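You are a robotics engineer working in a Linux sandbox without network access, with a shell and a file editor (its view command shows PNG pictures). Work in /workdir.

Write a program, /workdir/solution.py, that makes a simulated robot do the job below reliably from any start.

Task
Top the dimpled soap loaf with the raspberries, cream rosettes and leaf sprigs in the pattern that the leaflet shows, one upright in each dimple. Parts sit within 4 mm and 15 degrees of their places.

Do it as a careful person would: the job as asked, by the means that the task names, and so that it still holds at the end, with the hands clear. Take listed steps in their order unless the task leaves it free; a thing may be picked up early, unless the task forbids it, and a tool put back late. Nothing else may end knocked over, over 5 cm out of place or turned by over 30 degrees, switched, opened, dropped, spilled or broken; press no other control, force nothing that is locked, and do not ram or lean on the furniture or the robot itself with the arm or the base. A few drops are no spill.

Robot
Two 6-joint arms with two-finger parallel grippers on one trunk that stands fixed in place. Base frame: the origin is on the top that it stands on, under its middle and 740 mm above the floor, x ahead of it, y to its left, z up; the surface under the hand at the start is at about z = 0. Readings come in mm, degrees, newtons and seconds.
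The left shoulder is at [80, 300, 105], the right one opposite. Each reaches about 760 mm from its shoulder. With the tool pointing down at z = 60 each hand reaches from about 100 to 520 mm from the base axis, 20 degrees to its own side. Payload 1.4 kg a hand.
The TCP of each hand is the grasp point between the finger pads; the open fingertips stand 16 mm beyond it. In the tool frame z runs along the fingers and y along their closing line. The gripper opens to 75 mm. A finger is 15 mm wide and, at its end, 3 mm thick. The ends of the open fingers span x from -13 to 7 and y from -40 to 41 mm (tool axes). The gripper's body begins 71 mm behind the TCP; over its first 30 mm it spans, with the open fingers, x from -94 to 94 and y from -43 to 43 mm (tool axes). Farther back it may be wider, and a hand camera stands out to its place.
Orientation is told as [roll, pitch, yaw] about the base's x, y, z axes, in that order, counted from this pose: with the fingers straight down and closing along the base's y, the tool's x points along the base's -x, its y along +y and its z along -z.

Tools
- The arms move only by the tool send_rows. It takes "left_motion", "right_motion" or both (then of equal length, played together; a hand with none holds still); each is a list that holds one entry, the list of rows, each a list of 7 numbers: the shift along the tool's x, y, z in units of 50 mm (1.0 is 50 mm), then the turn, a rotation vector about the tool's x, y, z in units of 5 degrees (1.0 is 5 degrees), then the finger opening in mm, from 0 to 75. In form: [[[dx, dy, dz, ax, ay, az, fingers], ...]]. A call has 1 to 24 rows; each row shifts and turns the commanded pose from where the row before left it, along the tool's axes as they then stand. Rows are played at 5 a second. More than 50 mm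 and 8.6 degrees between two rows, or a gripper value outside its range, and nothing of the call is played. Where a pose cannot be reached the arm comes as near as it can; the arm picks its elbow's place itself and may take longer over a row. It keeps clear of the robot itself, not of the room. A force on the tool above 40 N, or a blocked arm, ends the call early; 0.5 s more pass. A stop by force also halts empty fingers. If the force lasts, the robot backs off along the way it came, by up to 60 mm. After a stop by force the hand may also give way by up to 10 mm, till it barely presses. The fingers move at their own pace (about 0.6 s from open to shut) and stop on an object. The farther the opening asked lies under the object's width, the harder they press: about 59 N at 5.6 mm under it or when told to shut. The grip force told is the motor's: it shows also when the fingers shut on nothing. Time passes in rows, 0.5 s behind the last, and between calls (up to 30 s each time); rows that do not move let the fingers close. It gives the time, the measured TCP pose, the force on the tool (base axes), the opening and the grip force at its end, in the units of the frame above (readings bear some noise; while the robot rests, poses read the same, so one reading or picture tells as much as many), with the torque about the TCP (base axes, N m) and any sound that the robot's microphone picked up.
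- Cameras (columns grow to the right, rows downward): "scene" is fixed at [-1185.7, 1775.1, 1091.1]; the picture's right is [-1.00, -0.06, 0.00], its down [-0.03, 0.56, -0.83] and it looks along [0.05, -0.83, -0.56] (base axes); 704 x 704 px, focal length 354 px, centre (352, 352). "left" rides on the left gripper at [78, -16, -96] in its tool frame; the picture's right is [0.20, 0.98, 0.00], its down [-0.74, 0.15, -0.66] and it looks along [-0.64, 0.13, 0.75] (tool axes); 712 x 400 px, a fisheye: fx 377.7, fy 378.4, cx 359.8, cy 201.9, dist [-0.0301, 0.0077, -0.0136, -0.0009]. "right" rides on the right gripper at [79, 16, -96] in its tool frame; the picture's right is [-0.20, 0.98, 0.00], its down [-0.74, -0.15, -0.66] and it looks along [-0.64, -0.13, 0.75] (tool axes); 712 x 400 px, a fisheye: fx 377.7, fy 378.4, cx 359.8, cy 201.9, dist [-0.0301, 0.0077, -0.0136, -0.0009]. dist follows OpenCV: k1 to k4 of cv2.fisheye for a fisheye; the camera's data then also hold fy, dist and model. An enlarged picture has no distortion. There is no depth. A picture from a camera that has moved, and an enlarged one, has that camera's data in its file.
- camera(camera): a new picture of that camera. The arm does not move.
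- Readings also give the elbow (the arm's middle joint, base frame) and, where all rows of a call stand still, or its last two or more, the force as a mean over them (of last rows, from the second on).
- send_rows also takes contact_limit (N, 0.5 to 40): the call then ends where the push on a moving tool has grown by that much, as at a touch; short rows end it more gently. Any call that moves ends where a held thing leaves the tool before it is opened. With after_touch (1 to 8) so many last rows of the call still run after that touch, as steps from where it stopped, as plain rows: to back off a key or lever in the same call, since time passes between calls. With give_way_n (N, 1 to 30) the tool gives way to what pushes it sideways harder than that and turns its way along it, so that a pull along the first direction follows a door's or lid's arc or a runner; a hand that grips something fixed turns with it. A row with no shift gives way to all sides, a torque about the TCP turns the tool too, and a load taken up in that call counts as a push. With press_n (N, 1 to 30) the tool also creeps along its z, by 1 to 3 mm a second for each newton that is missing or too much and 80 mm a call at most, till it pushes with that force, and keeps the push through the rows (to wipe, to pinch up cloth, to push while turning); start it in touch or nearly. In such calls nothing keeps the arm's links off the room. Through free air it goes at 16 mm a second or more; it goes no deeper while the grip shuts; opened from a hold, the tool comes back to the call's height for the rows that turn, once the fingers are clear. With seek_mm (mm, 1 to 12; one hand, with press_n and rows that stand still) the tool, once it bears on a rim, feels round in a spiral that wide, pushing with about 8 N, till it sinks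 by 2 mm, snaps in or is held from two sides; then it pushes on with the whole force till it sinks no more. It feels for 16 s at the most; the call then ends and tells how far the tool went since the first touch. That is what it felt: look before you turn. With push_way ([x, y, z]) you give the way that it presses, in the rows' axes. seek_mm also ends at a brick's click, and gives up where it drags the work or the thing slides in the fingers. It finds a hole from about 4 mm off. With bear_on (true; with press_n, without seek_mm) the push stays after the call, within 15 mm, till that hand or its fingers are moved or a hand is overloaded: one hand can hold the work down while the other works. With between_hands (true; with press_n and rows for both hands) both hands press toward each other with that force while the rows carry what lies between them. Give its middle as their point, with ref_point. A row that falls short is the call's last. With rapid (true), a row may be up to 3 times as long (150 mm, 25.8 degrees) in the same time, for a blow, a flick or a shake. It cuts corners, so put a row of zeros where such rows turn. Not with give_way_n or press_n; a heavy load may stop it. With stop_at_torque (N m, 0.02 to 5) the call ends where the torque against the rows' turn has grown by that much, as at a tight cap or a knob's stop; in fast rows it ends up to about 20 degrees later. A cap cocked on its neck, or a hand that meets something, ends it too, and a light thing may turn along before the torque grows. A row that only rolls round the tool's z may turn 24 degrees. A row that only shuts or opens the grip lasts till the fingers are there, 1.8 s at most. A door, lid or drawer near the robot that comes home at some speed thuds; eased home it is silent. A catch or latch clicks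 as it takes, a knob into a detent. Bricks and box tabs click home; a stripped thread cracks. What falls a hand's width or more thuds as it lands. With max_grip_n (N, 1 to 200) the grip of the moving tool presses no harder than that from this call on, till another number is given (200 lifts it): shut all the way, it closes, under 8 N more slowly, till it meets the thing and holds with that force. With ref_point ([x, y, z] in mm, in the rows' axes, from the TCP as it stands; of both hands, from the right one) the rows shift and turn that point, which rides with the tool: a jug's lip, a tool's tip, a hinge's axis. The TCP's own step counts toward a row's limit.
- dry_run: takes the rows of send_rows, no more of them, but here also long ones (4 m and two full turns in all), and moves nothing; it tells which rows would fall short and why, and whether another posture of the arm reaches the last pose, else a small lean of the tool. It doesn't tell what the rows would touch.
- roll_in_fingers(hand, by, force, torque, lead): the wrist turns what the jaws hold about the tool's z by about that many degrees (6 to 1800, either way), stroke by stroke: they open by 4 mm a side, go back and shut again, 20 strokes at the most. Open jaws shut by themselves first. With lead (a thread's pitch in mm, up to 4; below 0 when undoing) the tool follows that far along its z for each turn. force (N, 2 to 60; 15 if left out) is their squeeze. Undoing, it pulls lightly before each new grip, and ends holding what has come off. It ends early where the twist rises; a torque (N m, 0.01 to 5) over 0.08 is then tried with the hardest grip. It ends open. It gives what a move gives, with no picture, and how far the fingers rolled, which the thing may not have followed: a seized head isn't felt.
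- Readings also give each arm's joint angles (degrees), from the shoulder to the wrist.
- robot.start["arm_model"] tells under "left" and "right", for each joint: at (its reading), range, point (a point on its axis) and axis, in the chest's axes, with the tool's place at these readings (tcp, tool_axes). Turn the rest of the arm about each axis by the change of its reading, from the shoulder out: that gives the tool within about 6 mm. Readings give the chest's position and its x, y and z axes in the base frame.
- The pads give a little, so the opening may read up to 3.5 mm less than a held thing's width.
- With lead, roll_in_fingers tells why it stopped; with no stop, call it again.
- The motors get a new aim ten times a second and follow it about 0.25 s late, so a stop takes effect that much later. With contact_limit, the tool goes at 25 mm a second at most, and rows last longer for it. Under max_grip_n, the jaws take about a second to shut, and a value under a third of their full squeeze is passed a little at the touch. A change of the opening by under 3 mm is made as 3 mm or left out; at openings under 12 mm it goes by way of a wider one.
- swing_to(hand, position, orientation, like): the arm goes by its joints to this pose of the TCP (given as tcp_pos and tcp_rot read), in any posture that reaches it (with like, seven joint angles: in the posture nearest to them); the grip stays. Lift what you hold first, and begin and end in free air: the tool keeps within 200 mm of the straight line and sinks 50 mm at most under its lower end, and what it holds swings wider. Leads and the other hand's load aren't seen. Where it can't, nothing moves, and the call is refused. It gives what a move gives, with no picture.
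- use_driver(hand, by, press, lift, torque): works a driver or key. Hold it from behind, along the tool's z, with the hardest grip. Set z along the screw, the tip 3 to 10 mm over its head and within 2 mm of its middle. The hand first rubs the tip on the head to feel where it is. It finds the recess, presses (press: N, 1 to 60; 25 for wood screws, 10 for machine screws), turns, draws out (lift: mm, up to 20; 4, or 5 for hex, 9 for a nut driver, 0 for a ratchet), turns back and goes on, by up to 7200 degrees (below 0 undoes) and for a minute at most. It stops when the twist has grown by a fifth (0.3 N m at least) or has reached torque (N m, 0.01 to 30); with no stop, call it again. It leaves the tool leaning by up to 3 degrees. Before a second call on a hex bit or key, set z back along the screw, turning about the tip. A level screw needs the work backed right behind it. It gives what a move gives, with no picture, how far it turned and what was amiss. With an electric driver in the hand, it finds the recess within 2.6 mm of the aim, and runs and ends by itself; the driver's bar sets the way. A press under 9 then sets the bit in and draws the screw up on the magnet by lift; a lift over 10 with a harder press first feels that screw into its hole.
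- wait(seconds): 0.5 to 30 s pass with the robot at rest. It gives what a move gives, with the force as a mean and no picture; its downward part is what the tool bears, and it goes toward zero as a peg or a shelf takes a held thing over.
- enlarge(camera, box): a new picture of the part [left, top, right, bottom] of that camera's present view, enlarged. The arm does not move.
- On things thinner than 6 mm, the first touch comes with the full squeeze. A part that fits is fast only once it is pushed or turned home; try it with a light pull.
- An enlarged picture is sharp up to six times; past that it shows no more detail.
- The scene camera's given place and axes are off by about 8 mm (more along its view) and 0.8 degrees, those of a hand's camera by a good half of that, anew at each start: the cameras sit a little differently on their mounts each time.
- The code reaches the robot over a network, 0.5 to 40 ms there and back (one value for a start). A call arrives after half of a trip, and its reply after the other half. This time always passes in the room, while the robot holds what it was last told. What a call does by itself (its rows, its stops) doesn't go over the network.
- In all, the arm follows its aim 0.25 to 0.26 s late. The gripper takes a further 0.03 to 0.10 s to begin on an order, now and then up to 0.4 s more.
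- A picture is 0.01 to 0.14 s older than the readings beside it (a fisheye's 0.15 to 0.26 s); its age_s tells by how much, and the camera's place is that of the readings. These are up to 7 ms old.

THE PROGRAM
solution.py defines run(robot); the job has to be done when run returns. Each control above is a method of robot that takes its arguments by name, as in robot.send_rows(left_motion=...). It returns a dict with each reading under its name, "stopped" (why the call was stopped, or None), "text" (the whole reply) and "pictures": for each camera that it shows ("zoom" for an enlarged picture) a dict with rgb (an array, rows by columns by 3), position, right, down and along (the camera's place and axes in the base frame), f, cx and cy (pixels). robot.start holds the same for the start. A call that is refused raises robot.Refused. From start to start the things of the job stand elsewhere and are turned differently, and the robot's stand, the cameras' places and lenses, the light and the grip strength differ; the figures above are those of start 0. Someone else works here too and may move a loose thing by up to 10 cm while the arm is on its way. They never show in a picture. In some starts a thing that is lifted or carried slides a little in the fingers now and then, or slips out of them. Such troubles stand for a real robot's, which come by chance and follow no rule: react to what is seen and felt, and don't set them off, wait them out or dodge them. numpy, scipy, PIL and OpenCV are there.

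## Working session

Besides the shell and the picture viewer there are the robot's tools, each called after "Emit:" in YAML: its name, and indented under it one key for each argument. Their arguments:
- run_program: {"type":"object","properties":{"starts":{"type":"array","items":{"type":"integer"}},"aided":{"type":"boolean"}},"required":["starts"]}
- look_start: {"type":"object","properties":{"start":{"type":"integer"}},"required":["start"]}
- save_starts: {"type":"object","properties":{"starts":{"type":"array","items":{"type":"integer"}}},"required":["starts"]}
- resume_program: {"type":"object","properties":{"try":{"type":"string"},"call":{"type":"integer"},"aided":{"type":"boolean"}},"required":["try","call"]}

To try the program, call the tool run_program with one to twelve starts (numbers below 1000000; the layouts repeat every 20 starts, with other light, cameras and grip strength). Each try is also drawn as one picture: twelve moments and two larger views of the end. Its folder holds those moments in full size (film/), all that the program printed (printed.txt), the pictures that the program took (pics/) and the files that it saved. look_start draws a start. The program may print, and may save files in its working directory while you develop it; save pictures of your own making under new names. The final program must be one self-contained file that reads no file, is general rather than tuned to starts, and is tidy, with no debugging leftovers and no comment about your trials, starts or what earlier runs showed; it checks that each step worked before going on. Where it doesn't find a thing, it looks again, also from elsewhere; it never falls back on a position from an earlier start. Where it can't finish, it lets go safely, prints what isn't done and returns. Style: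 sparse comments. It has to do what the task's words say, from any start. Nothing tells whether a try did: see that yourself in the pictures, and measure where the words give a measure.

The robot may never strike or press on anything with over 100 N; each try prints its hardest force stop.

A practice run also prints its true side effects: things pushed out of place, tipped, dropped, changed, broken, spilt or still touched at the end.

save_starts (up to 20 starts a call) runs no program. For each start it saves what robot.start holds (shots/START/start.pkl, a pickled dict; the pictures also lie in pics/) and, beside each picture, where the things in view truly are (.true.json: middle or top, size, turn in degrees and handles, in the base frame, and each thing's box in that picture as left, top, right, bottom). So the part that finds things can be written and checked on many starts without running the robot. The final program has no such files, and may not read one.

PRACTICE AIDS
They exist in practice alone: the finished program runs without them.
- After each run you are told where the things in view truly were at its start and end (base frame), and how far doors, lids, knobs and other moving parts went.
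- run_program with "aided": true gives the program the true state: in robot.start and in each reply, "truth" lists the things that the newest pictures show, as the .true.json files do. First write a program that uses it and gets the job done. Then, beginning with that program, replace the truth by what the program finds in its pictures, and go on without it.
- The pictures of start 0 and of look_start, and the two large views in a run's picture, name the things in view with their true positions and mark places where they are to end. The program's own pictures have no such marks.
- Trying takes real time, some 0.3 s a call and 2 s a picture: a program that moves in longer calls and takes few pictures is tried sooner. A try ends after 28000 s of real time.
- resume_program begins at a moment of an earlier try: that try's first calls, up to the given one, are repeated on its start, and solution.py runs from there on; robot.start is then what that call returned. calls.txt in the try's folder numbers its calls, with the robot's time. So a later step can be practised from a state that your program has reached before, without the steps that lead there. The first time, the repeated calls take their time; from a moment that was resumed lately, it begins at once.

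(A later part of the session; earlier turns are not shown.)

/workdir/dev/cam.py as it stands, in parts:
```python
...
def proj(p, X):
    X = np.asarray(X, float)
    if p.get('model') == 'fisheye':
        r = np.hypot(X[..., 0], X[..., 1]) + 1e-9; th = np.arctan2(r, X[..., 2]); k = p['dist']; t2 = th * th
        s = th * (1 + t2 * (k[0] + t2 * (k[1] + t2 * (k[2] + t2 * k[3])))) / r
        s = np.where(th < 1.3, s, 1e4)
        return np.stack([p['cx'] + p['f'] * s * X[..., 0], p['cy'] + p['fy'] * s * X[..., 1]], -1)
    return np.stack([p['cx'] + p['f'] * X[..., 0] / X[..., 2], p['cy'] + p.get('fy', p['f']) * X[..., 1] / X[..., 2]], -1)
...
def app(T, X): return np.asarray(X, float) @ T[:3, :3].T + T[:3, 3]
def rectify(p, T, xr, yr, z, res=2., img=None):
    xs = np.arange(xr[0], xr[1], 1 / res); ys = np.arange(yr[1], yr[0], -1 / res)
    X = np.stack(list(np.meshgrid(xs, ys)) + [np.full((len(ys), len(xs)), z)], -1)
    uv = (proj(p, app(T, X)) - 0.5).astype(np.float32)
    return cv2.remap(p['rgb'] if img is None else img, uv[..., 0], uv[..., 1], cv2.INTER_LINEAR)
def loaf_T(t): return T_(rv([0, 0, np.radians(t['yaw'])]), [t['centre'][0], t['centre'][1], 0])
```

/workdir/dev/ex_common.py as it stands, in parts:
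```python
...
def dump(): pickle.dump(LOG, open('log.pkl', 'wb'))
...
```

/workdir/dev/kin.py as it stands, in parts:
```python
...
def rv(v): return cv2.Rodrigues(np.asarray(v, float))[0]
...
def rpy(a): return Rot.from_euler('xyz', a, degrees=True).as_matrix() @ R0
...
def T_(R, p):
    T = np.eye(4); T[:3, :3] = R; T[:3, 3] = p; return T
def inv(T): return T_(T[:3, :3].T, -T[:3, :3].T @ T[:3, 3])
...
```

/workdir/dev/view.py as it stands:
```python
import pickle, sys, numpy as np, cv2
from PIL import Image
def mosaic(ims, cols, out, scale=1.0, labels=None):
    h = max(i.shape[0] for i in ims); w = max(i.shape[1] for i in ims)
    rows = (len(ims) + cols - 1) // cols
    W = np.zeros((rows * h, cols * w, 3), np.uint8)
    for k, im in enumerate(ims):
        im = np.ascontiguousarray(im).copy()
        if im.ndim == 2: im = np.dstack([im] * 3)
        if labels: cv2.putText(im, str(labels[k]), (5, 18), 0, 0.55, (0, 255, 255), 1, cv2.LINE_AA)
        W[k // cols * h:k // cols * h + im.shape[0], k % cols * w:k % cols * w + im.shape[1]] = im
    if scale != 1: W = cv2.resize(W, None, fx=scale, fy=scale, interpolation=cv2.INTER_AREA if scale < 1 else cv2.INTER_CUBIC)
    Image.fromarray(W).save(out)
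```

View /workdir/pics/v.png

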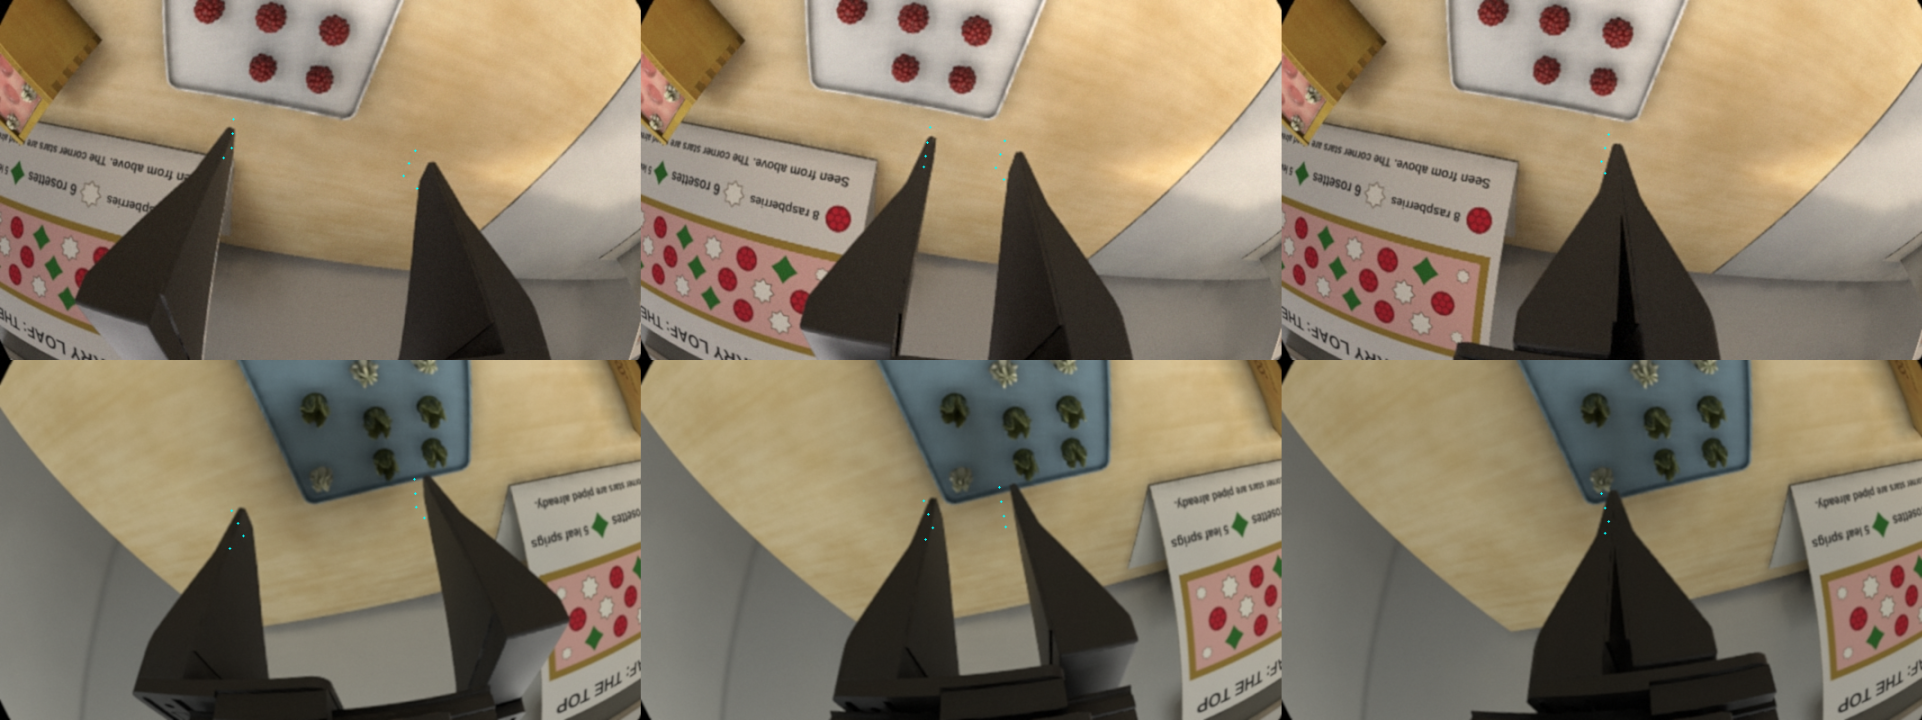

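```bash
cd /workdir/dev; cat > fing2.py <<'EOF'
from cam import *; from view import *
from scipy.optimize import least_squares
from scipy import ndimage as ndi
np.set_printoptions(precision=2,suppress=True,linewidth=150)
Cs=pickle.load(open('nom.pkl','rb'))
sets=[]
for s in range(20):
    d=pickle.load(open(f'../shots/{s}/start.pkl','rb'))
    for side in Cs:
        v=[(d['pictures'][side],d[side+'_grip_width'])]
        if s in (0,1,2,7):
            L=pickle.load(open(f'../runs/004_start{s}/log.pkl','rb'))
            v+=[(l[1]['pictures'][side],l[2]['read'][side+'_grip_width']) for l in L if l[0] in('fing',) and l[2]['side']==side]
            v+=[(l[1]['pictures']['zoom'],l[2]['read'][side+'_grip_width']) for l in L if l[0] in('fingz','loafz') and l[2]['side']==side][:4]
        sets.append((s,side,v))
# sections: z, inner x lo, inner x hi, inner y, outer x lo, outer x hi, outer y
S0=np.array([[16,-3,3,0,-3,3,1.6],[-3,-7,7,0,-7,7,6],[-52,-18,18,0,-14,14,26]],float)
def verts(S,w,sg):
    return np.array([[[r[1],sg*(w/2+r[3]),r[0]],[r[2],sg*(w/2+r[3]),r[0]],[r[5],sg*(w/2+r[6]),r[0]],[r[4],sg*(w/2+r[6]),r[0]]] for r in S])
def camT(side,x): return Cs[side]@T_(rv(np.radians(x[3:])),x[:3])
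def sil(S,w,p,C):
    Ti=inv(C); out=[]; polys=[]
    for sg in (-1,1):
        V=verts(S,w,sg).reshape(-1,3); Vc=app(Ti,V); n=(Vc[:,:2]/Vc[:,2:]).astype(np.float32)
        for k in range(len(S)-1):
            h=cv2.convexHull(n[4*k:4*k+8],returnPoints=False)[:,0]+4*k; polys.append(n[h])
            for a,b in zip(h,np.roll(h,-1)):
                for t in np.linspace(0.15,0.85,max(1,int(np.linalg.norm(V[a]-V[b])/3))): out.append((sg,a,b,t,len(polys)-1))
    keep=[]
    for sg,a,b,t,pi in out:
        V=verts(S,w,sg).reshape(-1,3); X=app(Ti,V[a]*(1-t)+V[b]*t); n=X[:2]/X[2]
        if a//4==b//4 and a//4>0: continue
        if any(cv2.pointPolygonTest(P,(float(n[0]),float(n[1])),True)>-0.004 for j,P in enumerate(polys) if j!=pi and (j//2!=pi//2)): continue
        u=proj(p,X); u2=proj(p,app(Ti,V[a]*(1-t-.01)+V[b]*(t+.01))); d=u2-u; d/=np.linalg.norm(d); nn=np.array([d[1],-d[0]])
        keep.append((sg,a,b,t,*u,*nn))
    return np.array(keep)
def meas(p,K,rng):
    g=np.log(p['rgb'].astype(np.float32).sum(2)+30); sc=p['f']/378
    o=np.arange(-rng-2,rng+2.01,0.25)*sc
    uv=K[:,None,4:6]+o[None,:,None]*K[:,None,6:8]-0.5
    pr=ndi.map_coordinates(np.sqrt(np.exp(g)),[uv[...,1],uv[...,0]],order=1,mode='nearest')
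    d=ndi.gaussian_filter1d(pr,3,order=1,axis=1); i=d[:,8:-8].argmax(1)+8
    ok=(d[np.arange(len(d)),i]>0.15)&(K[:,5]<p['rgb'].shape[0]-10)&(K[:,4]>5)&(K[:,4]<707)
    return K[ok],(K[:,4:6]+o[i][:,None]*K[:,6:8])[ok]
def res(S,x,side,obs):
    Ti=inv(camT(side,x)); r=[]
    for p,w,K,M in obs:
        V=verts(S,w,1).reshape(-1,3); X=V[K[:,1].astype(int)]*(1-K[:,3:4])+V[K[:,2].astype(int)]*K[:,3:4]; X[:,1]*=K[:,0]
        r.append(((proj(p,app(Ti,X))-M)*K[:,6:8]).sum(1)*378/p['f'])
    return np.concatenate(r)
S=S0.copy(); xs=np.zeros((len(sets),6))
for it,rng in enumerate((22,14,8,5,3,2,2)):
    O=[[(p,w,*meas(p,sil(S,w,p,camT(side,xs[i])),rng)) for p,w in v] for i,(s,side,v) in enumerate(sets)]
    def f(z):
        Sx=z[:21].reshape(3,7); X=z[21:].reshape(-1,6)
        rs=[res(Sx,X[i],sets[i][1],O[i]) for i in range(len(sets))]
        c=rng/5; r=np.concatenate(rs); r=np.sign(r)*np.sqrt(c*c*np.log1p(r*r/c/c))/(0.5*c+0.3)
        pr=(Sx-S0)/np.array([[.05,3,3,.3,3,3,2],[8,5,5,.3,5,5,4],[.1,8,8,2,8,8,8]])*3
        return np.r_[r,(X/np.array([3,3,3,.3,.3,.3])).ravel()*3,pr.ravel()]
    from scipy.sparse import lil_matrix
    ns=[sum(len(o[2]) for o in Oi) for Oi in O]; N=sum(ns); sp=lil_matrix((N+xs.size+21,21+xs.size),dtype=int); sp[:N,:21]=1; sp[-21:,:21]=1; a=0
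    for i,n in enumerate(ns): sp[a:a+n,21+6*i:27+6*i]=1; sp[N+6*i:N+6*i+6,21+6*i:27+6*i]=1; a+=n
    z=least_squares(f,np.r_[S.ravel(),xs.ravel()],jac_sparsity=sp,max_nfev=12,x_scale='jac').x
    S=z[:21].reshape(3,7); xs=z[21:].reshape(-1,6)
    r=np.concatenate([res(S,xs[i],sets[i][1],O[i]) for i in range(len(sets))]); print(rng,N,np.median(np.abs(r)))
print(S); print(xs.mean(0),xs.std(0)); print(xs[:6])
pickle.dump((S,{(s,side):camT(side,x) for (s,side,v),x in zip(sets,xs)}),open('fing.pkl','wb'))
ims=[]
for i,j in ((2,6),(3,7),(2,8),(3,8)):
    p,w=sets[i][2][j]; im=p['rgb'].copy()
    for k in sil(S,w,p,camT(sets[i][1],xs[i])): cv2.circle(im,(int(k[4]),int(k[5])),2,(0,255,255),-1)
    ims.append(im)
mosaic(ims,4,'../pics/v.png',scale=0.65)
EOF
time python3 fing2.py
```

```text
22 8487 1.023200472397904
14 9687 0.5384535074064901
8 9891 0.3470225527657908
5 9958 0.27056409736668385
3 9907 0.23212223113304103
2 9842 0.2425266656396547
2 9838 0.2473985437678003
[[ 15.99  -5.84   5.97  -0.04  -3.     6.4    2.74]
 [-10.77 -28.24   5.68   0.61  -7.     6.41   7.44]
 [-51.99 -66.15   7.75   3.51 -14.     6.78  24.34]]
[-0.41 -0.66  0.07 -0.    0.01 -0.  ] [2.77 2.95 5.62 0.15 0.12 0.19]
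[[-0.03  2.42  9.39  0.47 -0.06  0.08]
 [ 4.38  4.66 -1.34 -0.19 -0.11  0.01]
 [-3.1  -4.22  9.71  0.22 -0.13  0.12]
 [-4.1   1.96 -2.47  0.07 -0.17  0.18]
 [-3.25  1.82  0.79 -0.43  0.04 -0.15]
 [ 5.4  -3.57 -2.78 -0.03 -0.17 -0.4 ]]
real	0m27.925s
user	0m32.522s
sys	0m0.466s
```

View /workdir/pics/v.png

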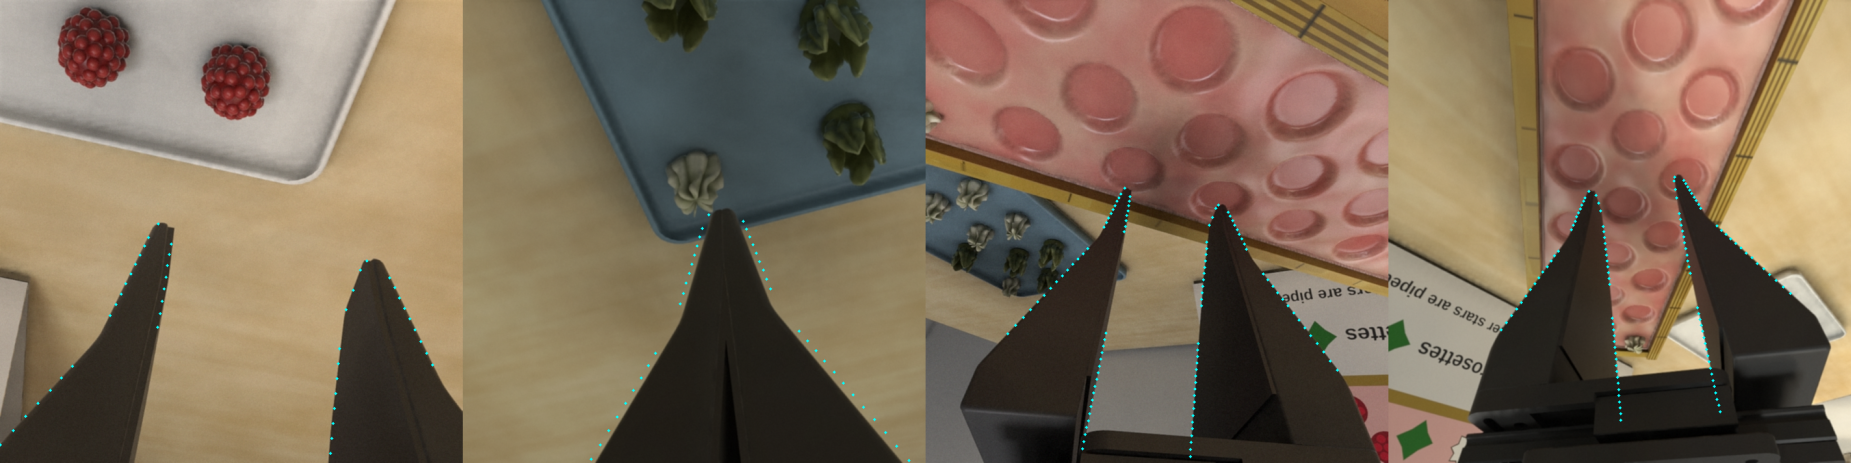

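```bash
cd /workdir/dev; sed -i "s/        sets.append((s,side,v))/        sets.append((s,side,[a for a in v if a[1]>10]))/; s/for i,j in ((2,6),(3,7),(2,8),(3,8))/for i,j in ((2,5),(3,5),(2,6),(3,6))/; s|max(1,int(np.linalg.norm(V\[a\]-V\[b\])/3))|max(2,int(np.linalg.norm(V[a]-V[b])/(1.5 if k==0 else 4)))|" fing2.py; python3 fing2.py | tail -12; python3 -c "
from view import *
ims=[]
for s,js in ((0,(2,16)),(1,(9,)),(2,(27,)),(7,(22,))):
    L=[l for l in pickle.load(open(f'../runs/004_start{s}/log.pkl','rb')) if l[0]=='loaf']
    for j in js:
        im=list(L[j][1]['pictures'].values())[0]['rgb']; f=np.log(cv2.GaussianBlur(im.astype(np.float32),(0,0),0.8)+6)
        a=f[...,0]-f[...,1]; b=f[...,1]-f[...,2]
        g=lambda x,lo,hi: np.clip((x-lo)/(hi-lo)*255,0,255).astype(np.uint8)
        ims+=[im,g(a-0.35*b,-0.2,0.7),g(b,-0.2,1.2),g(f[...,1],4,5.4)]
mosaic(ims,4,'../pics/v.png',scale=0.66)
"
```

```text
2 12824 0.24158944410617708
2 12812 0.24720580645919332
[[ 15.99  -5.72   5.9   -0.01  -3.     6.35   2.76]
 [-10.68 -28.08   6.61   0.52  -7.     6.22   7.55]
 [-51.99 -66.27   7.8    3.62 -14.     6.72  24.36]]
[-0.43 -0.6  -0.01 -0.01  0.01 -0.01] [2.8  2.96 5.68 0.16 0.11 0.2 ]
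[[-0.13  2.46  9.33  0.46 -0.01  0.09]
 [ 4.45  4.75 -1.48 -0.2  -0.13  0.01]
 [-3.22 -4.17  9.6   0.21 -0.09  0.09]
 [-4.15  2.04 -2.66  0.07 -0.14  0.16]
 [-3.39  1.82  0.71 -0.48  0.09 -0.16]
 [ 5.44 -3.59 -2.93 -0.09 -0.18 -0.42]]
```

View /workdir/pics/v.png

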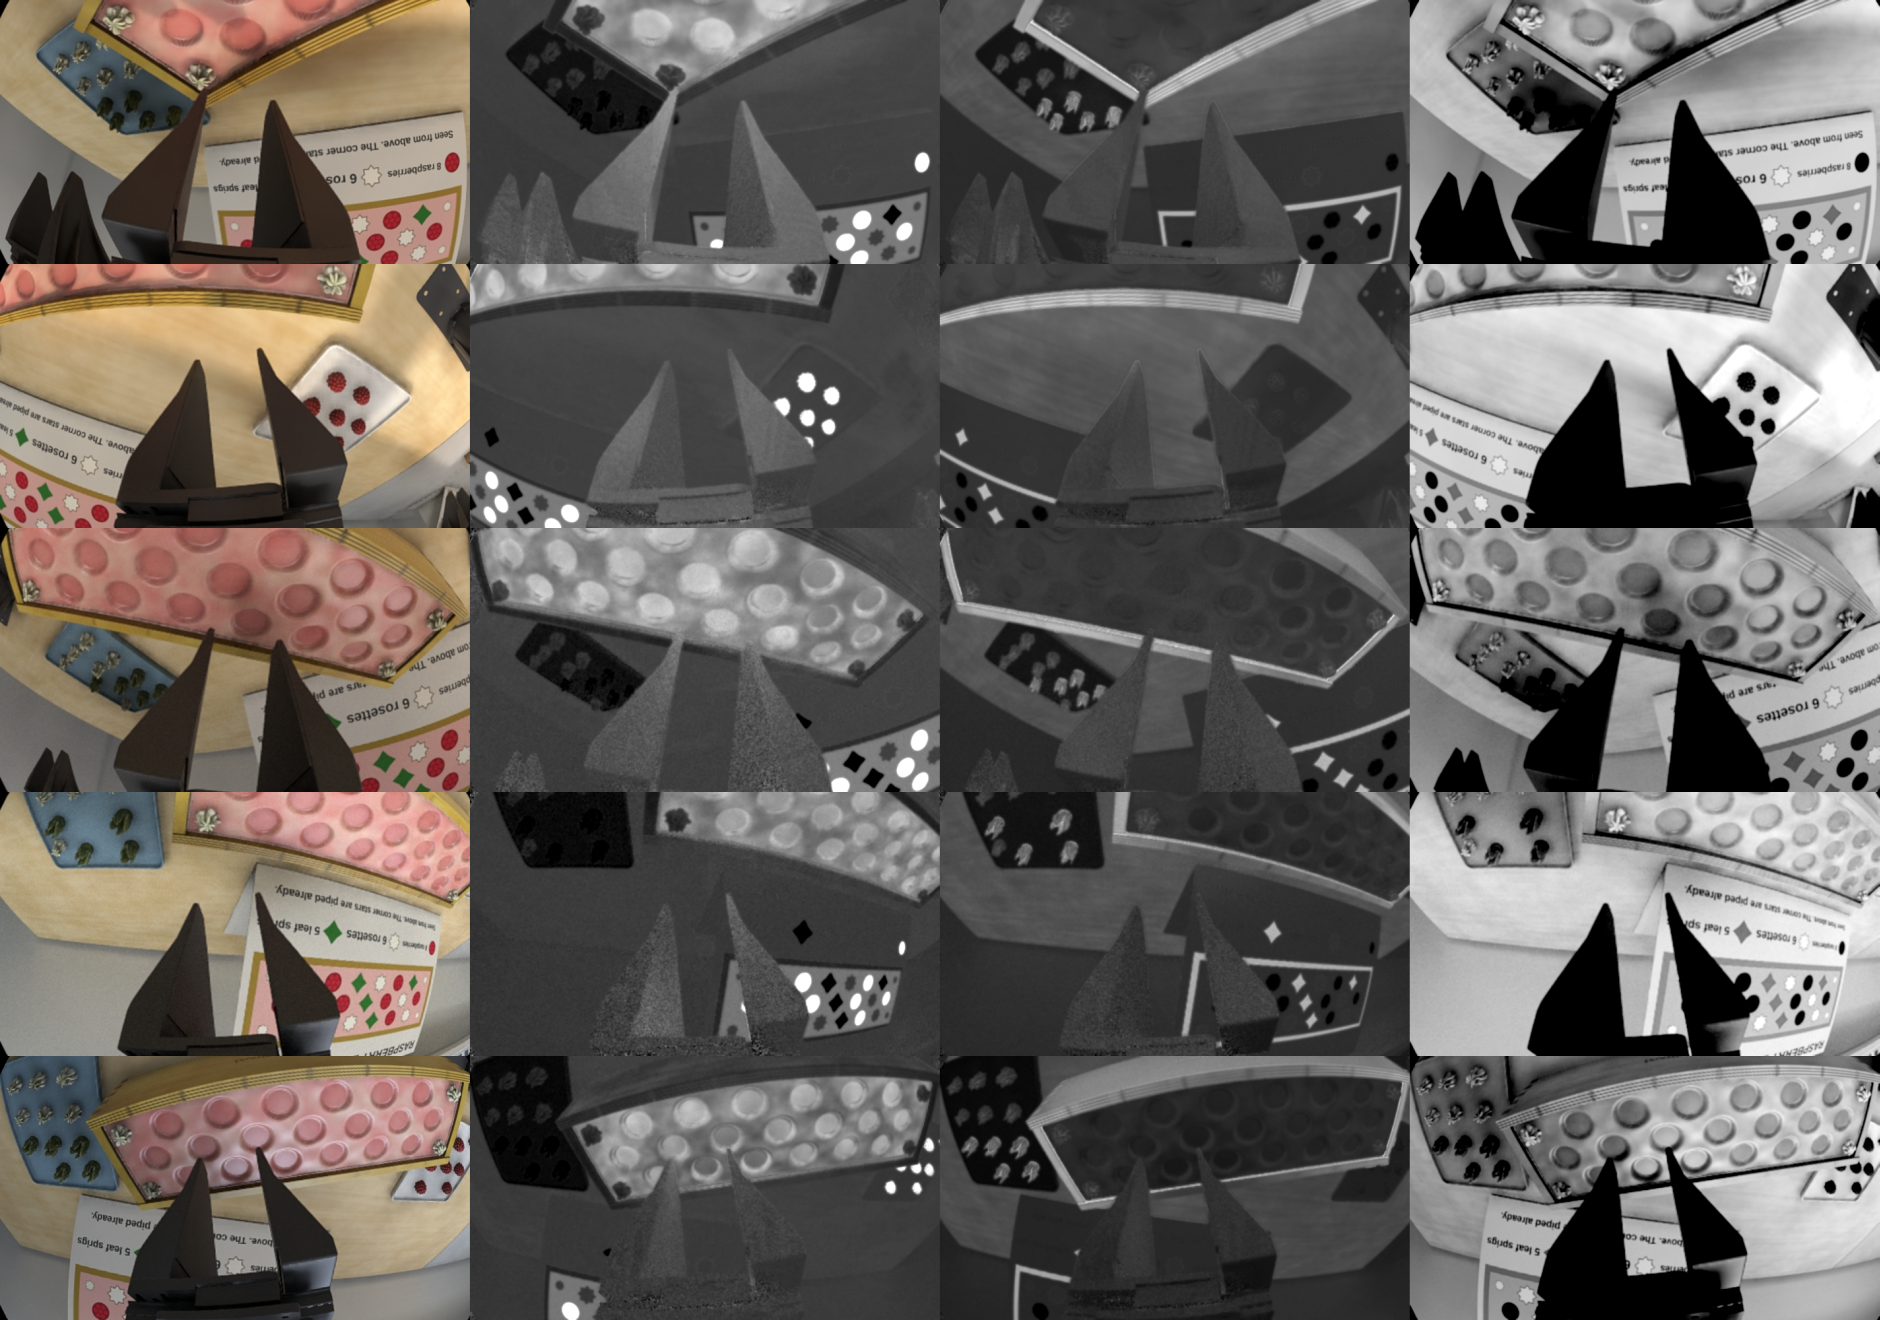

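```bash
cd /workdir/dev; cat > loaf1.py <<'EOF'
from cam import *
from scipy import ndimage as ndi
FING=np.array([[16,-5.7,5.9,0,-3,6.35,2.76],[-10.7,-28,6.6,0.5,-7,6.2,7.55],[-52,-66.3,7.8,3.6,-14,6.7,24.4]])
def chroma(p):
    f=np.log(cv2.GaussianBlur(p['rgb'].astype(np.float32),(0,0),0.8*max(1,p['f']/500))+6)
    a=f[...,0]-f[...,1]; b=f[...,1]-f[...,2]
    return np.dstack([a-0.35*b,b,f[...,1]])
def hull_px(p,V):
    P=np.concatenate([V[i]*(1-t)+V*t for i in range(len(V)) for t in (0,.25,.5)])
    return cv2.convexHull(np.clip(proj(p,P),-3000,3000).astype(np.int32))
def free_mask(p,C,w,grow=4):
    m=np.zeros(p['rgb'].shape[:2],np.uint8); Ti=inv(C)
    S=np.vstack([FING,[-75,-66,8,0,-40,8,30]])
    for sg in (-1,1):
        V=np.array([[[r[1],sg*(w/2+r[3]),r[0]],[r[2],sg*(w/2+r[3]),r[0]],[r[5],sg*(w/2+r[6]),r[0]],[r[4],sg*(w/2+r[6]),r[0]]] for r in S])
        for k in range(3): cv2.fillConvexPoly(m,hull_px(p,app(Ti,V[k:k+2].reshape(-1,3))),1)
    cv2.fillConvexPoly(m,hull_px(p,app(Ti,np.array([[x,y,z] for x in (-45,12) for y in (-50,50) for z in (-60,-80)],float))),1)
    m[p['rgb'].max(2)<4]=1
    m[[0,-1]]=1; m[:,[0,-1]]=1
    return cv2.distanceTransform(1-m,cv2.DIST_L2,3)
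G0=dict(px=42.,py=27.5,r=12.8,zs=77.,zm=81.,ai=156.,bi=44.,ao=166.,bo=54.)
def dimples(G): return np.array([[(i-(n-1)/2)*G['px'],y*G['py'],G['zs']] for y,n in ((1,6),(0,7),(-1,6)) for i in range(n)])
def model(G,eye):
    X=[];N=[];K=[]
    for ax,sg in ((0,1),(0,-1),(1,1),(1,-1)):
        for kind,h,l in ((0,(G['ai'],G['bi'])[ax],(G['bi'],G['ai'])[ax]),(1,(G['ao'],G['bo'])[ax],(G['bo'],G['ao'])[ax])):
            out=sg*eye[ax]>((156,44),(166,54))[kind][ax]
            z=(G['zm'] if out else G['zs']) if kind==0 else (0 if out else G['zm'])
            t=np.linspace(-l+4,l-4,18 if ax==0 else 64); P=np.zeros((len(t),3)); P[:,ax]=sg*h; P[:,1-ax]=t; P[:,2]=z
            n=np.zeros(3); n[ax]=sg; X.append(P); N.append(np.tile(n*(1 if kind==0 else -1),(len(t),1))); K+=[kind*2+out]*len(t)
    a=np.arange(24)*np.pi/12; u=np.c_[np.cos(a),np.sin(a),0*a]
    for i,d in enumerate(dimples(G)): X.append(d+G['r']*u); N.append(-u); K+=[4+i]*24
    return np.concatenate(X),np.concatenate(N),np.array(K)
def samp(F,uv): return cv2.remap(F,(uv[...,0]-.5).astype(np.float32),(uv[...,1]-.5).astype(np.float32),cv2.INTER_LINEAR,borderMode=cv2.BORDER_CONSTANT)
def measure(p,F,free,T,X,N,K,win):
    tg=np.c_[-N[:,1],N[:,0],N[:,2]]; Xc=app(T,X)
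    u=proj(p,Xc); t=proj(p,app(T,X+tg))-u; d=proj(p,app(T,X+N))-u
    t/=np.linalg.norm(t,axis=1)[:,None]+1e-9; n=np.c_[t[:,1],-t[:,0]]; sc=(d*n).sum(1); n*=np.sign(sc)[:,None]; sc=np.abs(sc)
    z=max(1,p['f']/500); w=np.clip(win*sc,1.5*z,45*z)
    ok=(samp(free,u[:,None])[:,0]>4*z)&(sc>0.35*z)&(sc<50)
    idx=np.nonzero(ok)[0]
    if len(idx)<8: return None
    u,t,n,w,K=u[idx],t[idx],n[idx],w[idx],K[idx]
    step=0.5*z*max(1,win/3); m=int(w.max()/step)+8; o=np.arange(-m,m+1)*step
    uv=u[:,None]+o[None,:,None]*n[:,None]
    pr=sum(samp(F,uv+k*z*t[:,None]) for k in (-1.5,0,1.5))/3; fr=samp(free,uv)
    sig=np.where((K<4)[:,None],np.where((K<2)[:,None],pr[...,1]-pr[...,0],pr[...,1])*0.25,pr[...,0])
    g=ndi.gaussian_filter1d(sig,2,order=1,axis=1)*5
    e=g*np.exp(-.5*(o/w[:,None])**2)*(np.abs(o)<=w[:,None])*(fr>3*z); e[:,[0,-1]]=0
    pk=(g>=np.roll(g,1,1))&(g>=np.roll(g,-1,1)); e=e*pk
    i=np.clip(e.argmax(1),1,2*m-1); r=np.arange(len(i)); a,b,c=g[r,i-1],g[r,i],g[r,i+1]
    off=o[i]+step*np.clip(.5*(a-c)/(a-2*b+c-1e-9),-1,1)
    good=(e[r,i]>0.012)
    return dict(i=idx[good],m=(u+off[:,None]*n)[good],n=n[good],w=np.clip(b[good]/0.08,0,1),sc=sc[idx][good],seen=idx,z=z)
def delta(x): return T_(rv(x[3:]),x[:3])
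def fit(p,F,free,T,G,wins,sig=(20,0.06),kinds=None):
    T0=T.copy(); piv=T_(np.eye(3),[0,0,130.]); x=np.zeros(6); W=np.r_[[1/sig[0]]*3,[1/sig[1]]*3]
    pose=lambda x: piv@delta(x)@inv(piv)@T0
    for win in wins:
        T=pose(x); X,N,K=model(G,inv(T)[:3,3])
        if win>7: X,N,K=X[K<4],N[K<4],K[K<4]
        M=measure(p,F,free,T,X,N,K,win)
        if M is None or len(M['i'])<10: return None
        f=lambda x:((proj(p,app(pose(x),X[M['i']]))-M['m'])*M['n']).sum(1)/M['z']
        c=np.maximum(win*M['sc']/3/M['z'],0.8)
        for _ in range(3):
            r=f(x); Jm=np.stack([(f(x+h*e)-r)/h for e,h in zip(np.eye(6),[.01]*3+[1e-4]*3)],1)
            w=M['w']/(1+(r/c)**2)**2/c**2/2
            H=(Jm.T*w)@Jm+np.diag(W**2); x=x-np.linalg.solve(H,(Jm.T*w)@r+W**2*x)
    M.update(T=pose(x),r=f(x),K=K[M['i']],X=X[M['i']],H=H,Kseen=K[M['seen']]); inl=(np.abs(M['r'])<1.2)*M['w']
    M['qe']=inl[M['K']<4].sum()/max(10,(M['Kseen']<4).sum()); M['qd']=inl[M['K']>=4].sum()/max(10,(M['Kseen']>=4).sum()); M['score']=inl.sum()
    return M
def draw(p,M,G):
    im=p['rgb'].copy(); X,N,K=model(G,inv(M['T'])[:3,3])
    for u in proj(p,app(M['T'],X)):
        if 0<u[0]<712 and 0<u[1]<712: im[int(u[1]):int(u[1])+2,int(u[0]):int(u[0])+1]=(0,0,255)
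    return im
EOF
cat > t1.py <<'EOF'
from loaf1 import *; from view import *
import itertools
np.set_printoptions(precision=2,suppress=True,linewidth=150)
S,CS=pickle.load(open('fing.pkl','rb')); D=[]
for s in (0,1,2,7):
    L=pickle.load(open(f'../runs/004_start{s}/log.pkl','rb'))
    for l in L:
        if not l[0].startswith('loaf'): continue
        side=l[2]['side']; rd=l[2]['read']; p=list(l[1]['pictures'].values())[0]; C=CS[s,side]
        TL=loaf_T([t for t in l[1]['truth'] if 'loaf' in t['name']][0]); Tr=T_(rpy(rd[side+'_tcp_rot']),rd[side+'_tcp_pos'])
        F=chroma(p); free=free_mask(p,C,rd[side+'_grip_width']); best=None
        for dx,dy in ((0,0),(15,0),(-15,0),(0,10),(0,-10)):
            M=fit(p,F,free,inv(Tr@C)@TL@T_(np.eye(3),[dx,dy,0]),G0,(14,10,8,6,6,4,3,2,1.5))
            if M and (best is None or M['score']>best['score']): best=M
        D.append(dict(s=s,side=side,tag=l[0],p=p,rd=rd,C=C,TL=TL,Tr=Tr,M=best,cmd=l[2]['cmd']))
    print(s,[(round(float(d['M']['qe']),1),round(float(d['M']['qd']),1)) if d['M'] else None for d in D if d['s']==s and d['tag']=='loaf'])
pickle.dump(D,open('D.pkl','wb'))
sel=[d for d in D if d['tag']=='loaf' and d['M']]
mosaic([draw(d['p'],d['M'],G0) for d in sel[3::19]],2,'../pics/v.png')
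EOF
time python3 t1.py
```

```text
0 [(0.7, 0.3), (0.4, 0.4), (0.5, 0.2), (0.5, 0.3), (0.5, 0.4), (0.5, 0.3), (0.7, 0.2), (0.6, 0.3), (0.4, 0.4), (0.4, 0.3), (0.7, 0.2), (0.5, 0.4), (0.4, 0.3), (0.4, 0.4), (0.4, 0.4), (0.8, 0.0), (0.8, 0.1), (0.8, 0.1), (0.8, 0.1), (0.9, 0.3), (0.8, 0.1), (0.8, 0.1), (0.3, 0.4), (0.8, 0.1), (0.6, 0.2), (0.7, 0.0), (0.8, 0.1), (0.5, 0.3)]
1 [(0.5, 0.3), (0.5, 0.3), (0.4, 0.4), (0.4, 0.3), (0.4, 0.3), (0.4, 0.3), (0.5, 0.3), (0.5, 0.3), (0.5, 0.3), (0.4, 0.3), (0.5, 0.3), (0.6, 0.2), (0.4, 0.3), (0.6, 0.2), (0.4, 0.3), (0.5, 0.3), (0.4, 0.2), (0.2, 0.3), (0.5, 0.4), (0.5, 0.4), (0.4, 0.3), (0.4, 0.3), (0.4, 0.3), (0.3, 0.3), (0.5, 0.3), (0.4, 0.4), (0.5, 0.4), (0.4, 0.3)]
2 [(0.5, 0.3), (0.6, 0.4), (0.5, 0.2), (0.7, 0.1), (0.6, 0.3), (0.5, 0.3), (0.7, 0.3), (0.5, 0.1), (0.3, 0.5), (0.5, 0.2), (0.5, 0.3), (0.7, 0.3), (0.5, 0.3), (0.5, 0.4), (0.5, 0.1), (0.3, 0.3), (0.2, 0.3), (0.4, 0.3), (0.5, 0.2), (0.4, 0.1), (0.3, 0.4), (0.3, 0.2), (0.4, 0.4), (0.3, 0.4), (0.4, 0.4), (0.4, 0.1), (0.4, 0.0), (0.3, 0.3)]
7 [(0.6, 0.4), (0.4, 0.4), (0.6, 0.2), (0.6, 0.2), (0.5, 0.3), (0.4, 0.5), (0.4, 0.3), (0.4, 0.2), (0.6, 0.3), (0.5, 0.3), (0.4, 0.4), (0.4, 0.4), (0.4, 0.3), (0.6, 0.2), (0.6, 0.3), (0.5, 0.3), (0.3, 0.4), (0.3, 0.5), (0.4, 0.4), (0.5, 0.4), (0.5, 0.4), (0.4, 0.4), (0.4, 0.5), (0.6, 0.4), (0.5, 0.5), (0.4, 0.5), (0.4, 0.5), (0.4, 0.5)]
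real	0m36.566s
user	0m35.943s
sys	0m0.543s
```

View /workdir/pics/v.png

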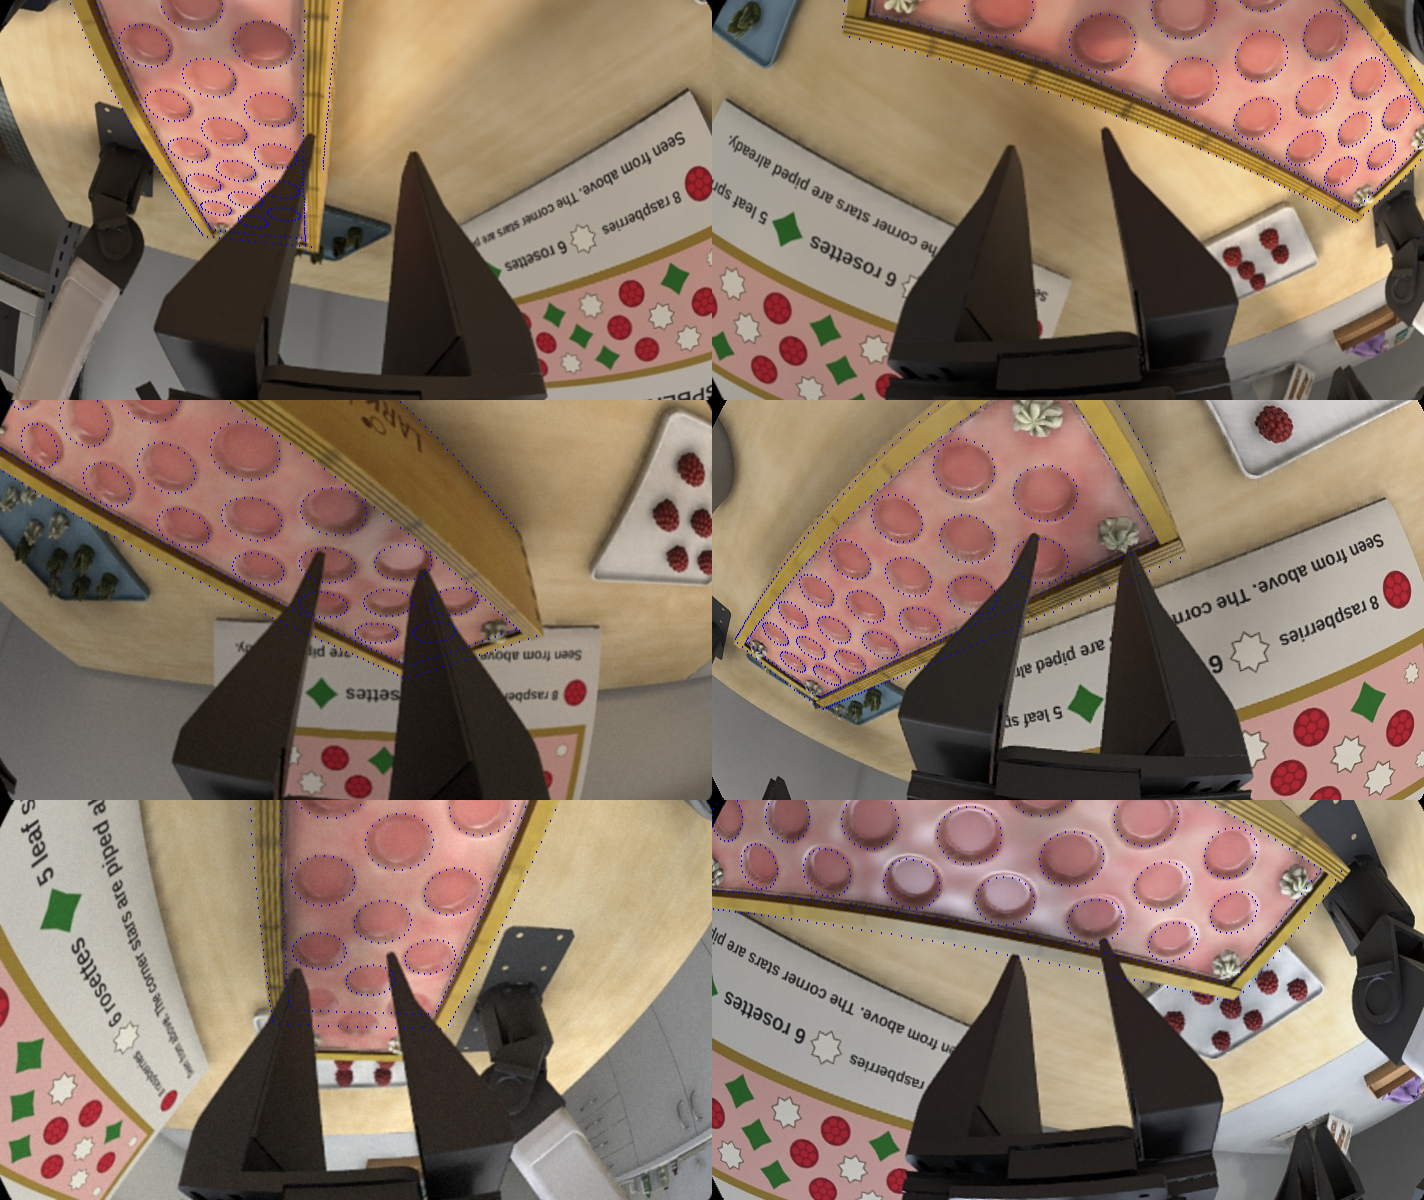

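```bash
cd /workdir/dev; cat > t2.py <<'EOF'
from loaf1 import *; from view import *
np.set_printoptions(precision=2,suppress=True,linewidth=150)
D=pickle.load(open('D.pkl','rb')); G=dict(G0); G.update(bo=52.,ao=165.)
keys=['py','r','zs','ai','bi','ao','bo','zm']
for d in D: d['F']=chroma(d['p']).astype(np.float16); d['free']=free_mask(d['p'],d['C'],d['rd'][d['side']+'_grip_width']).astype(np.float16)
for it in range(8):
    A=np.zeros((len(keys),)*2); b=np.zeros(len(keys)); sc=[]
    for d in D:
        if d['M'] is None: continue
        p=d['p']; F=d['F'].astype(np.float32); fr=d['free'].astype(np.float32)
        c=[fit(p,F,fr,d['M']['T']@T_(np.eye(3),[dx,dy,0]),G,(4,3,2.5) if it<4 else (2.5,2)) for dx,dy in ((0,0),)+(((42,0),(-42,0),(21,0),(-21,0)) if it in(2,5) else ())]
        c=[m for m in c if m]
        if not c: continue
        M=d['M']=max(c,key=lambda m:m['score']); sc.append((M['qe'],M['qd']))
        if M['qd']<0.25 or (M['K']>=4).sum()<120: continue
        eye=inv(M['T'])[:3,3]
        def f(x):
            g=dict(G)
            for k,v in zip(keys,x[6:]): g[k]+=v
            return ((proj(p,app(delta(x[:6])@M['T'],model(g,eye)[0][M['i']]))-M['m'])*M['n']).sum(1)/M['z']
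        n=6+len(keys); r=f(np.zeros(n)); Jm=np.stack([(f(e*1e-4)-r)/1e-4 for e in np.eye(n)],1)
        w=M['w']/(1+(r/(2 if it<4 else 1))**2)**2; H=(Jm.T*w)@Jm; g=(Jm.T*w)@r; Hi=np.linalg.inv(H[:6,:6])
        A+=H[6:,6:]-H[6:,:6]@Hi@H[:6,6:]; b+=g[6:]-H[6:,:6]@Hi@g[:6]
    for k,v in zip(keys,-np.linalg.solve(A+np.eye(len(keys)),b)*1.3): G[k]=round(G[k]+float(v),2)
    print(G,np.mean(sc,0))
for d in D: del d['F'],d['free']
pickle.dump((G,D),open('D2.pkl','wb'))
sel=[d for d in D if d['tag']=='loafz' and d['M']]
ims=[]
for d in [sel[i] for i in (4,7,10,12,16,23)]:
    im=rectify(d['p'],d['M']['T'],(-175,175),(-62,62),G['zs'],2.5)
    for c in dimples(G): cv2.circle(im,(int((c[0]+175)*2.5*16),int((62-c[1])*2.5*16)),int(G['r']*2.5*16),(0,0,255),1,cv2.LINE_AA,4)
    ims.append(im)
mosaic(ims,2,'../pics/v.png')
for k in range(4): 
    r=np.concatenate([d['M']['r'][d['M']['K']==k] for d in D if d['M']]); print(k,len(r),np.percentile(r,[10,25,50,75,90]))
EOF
time python3 t2.py
```

```text
{'px': 42.0, 'py': 27.41, 'r': 12.71, 'zs': 77.59, 'zm': 82.51, 'ai': 156.93, 'bi': 44.64, 'ao': 164.89, 'bo': 52.68} [0.58 0.25]
{'px': 42.0, 'py': 27.22, 'r': 12.6, 'zs': 78.42, 'zm': 83.98, 'ai': 157.61, 'bi': 45.17, 'ao': 164.55, 'bo': 53.04} [0.64 0.29]
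{'px': 42.0, 'py': 27.06, 'r': 12.53, 'zs': 79.61, 'zm': 85.61, 'ai': 157.96, 'bi': 45.52, 'ao': 164.19, 'bo': 53.25} [0.63 0.36]
{'px': 42.0, 'py': 26.97, 'r': 12.48, 'zs': 80.0, 'zm': 86.25, 'ai': 158.22, 'bi': 45.7, 'ao': 163.99, 'bo': 53.33} [0.62 0.4 ]
{'px': 42.0, 'py': 26.95, 'r': 12.47, 'zs': 80.04, 'zm': 86.39, 'ai': 158.24, 'bi': 45.76, 'ao': 163.86, 'bo': 53.3} [0.62 0.42]
{'px': 42.0, 'py': 26.93, 'r': 12.46, 'zs': 80.06, 'zm': 86.51, 'ai': 158.24, 'bi': 45.81, 'ao': 163.75, 'bo': 53.26} [0.61 0.43]
{'px': 42.0, 'py': 26.91, 'r': 12.44, 'zs': 80.1, 'zm': 86.64, 'ai': 158.23, 'bi': 45.84, 'ao': 163.65, 'bo': 53.21} [0.61 0.43]
{'px': 42.0, 'py': 26.9, 'r': 12.43, 'zs': 80.14, 'zm': 86.76, 'ai': 158.22, 'bi': 45.86, 'ao': 163.56, 'bo': 53.16} [0.6  0.44]
0 12356 [-1.3  -0.65 -0.24  0.06  0.41]
1 4777 [-0.13  0.07  0.35  0.75  1.3 ]
2 11728 [-1.23 -0.58 -0.06  0.59  1.62]
3 2179 [-0.48 -0.14  0.13  0.69  1.44]
real	0m46.130s
user	0m45.434s
sys	0m0.736s
```

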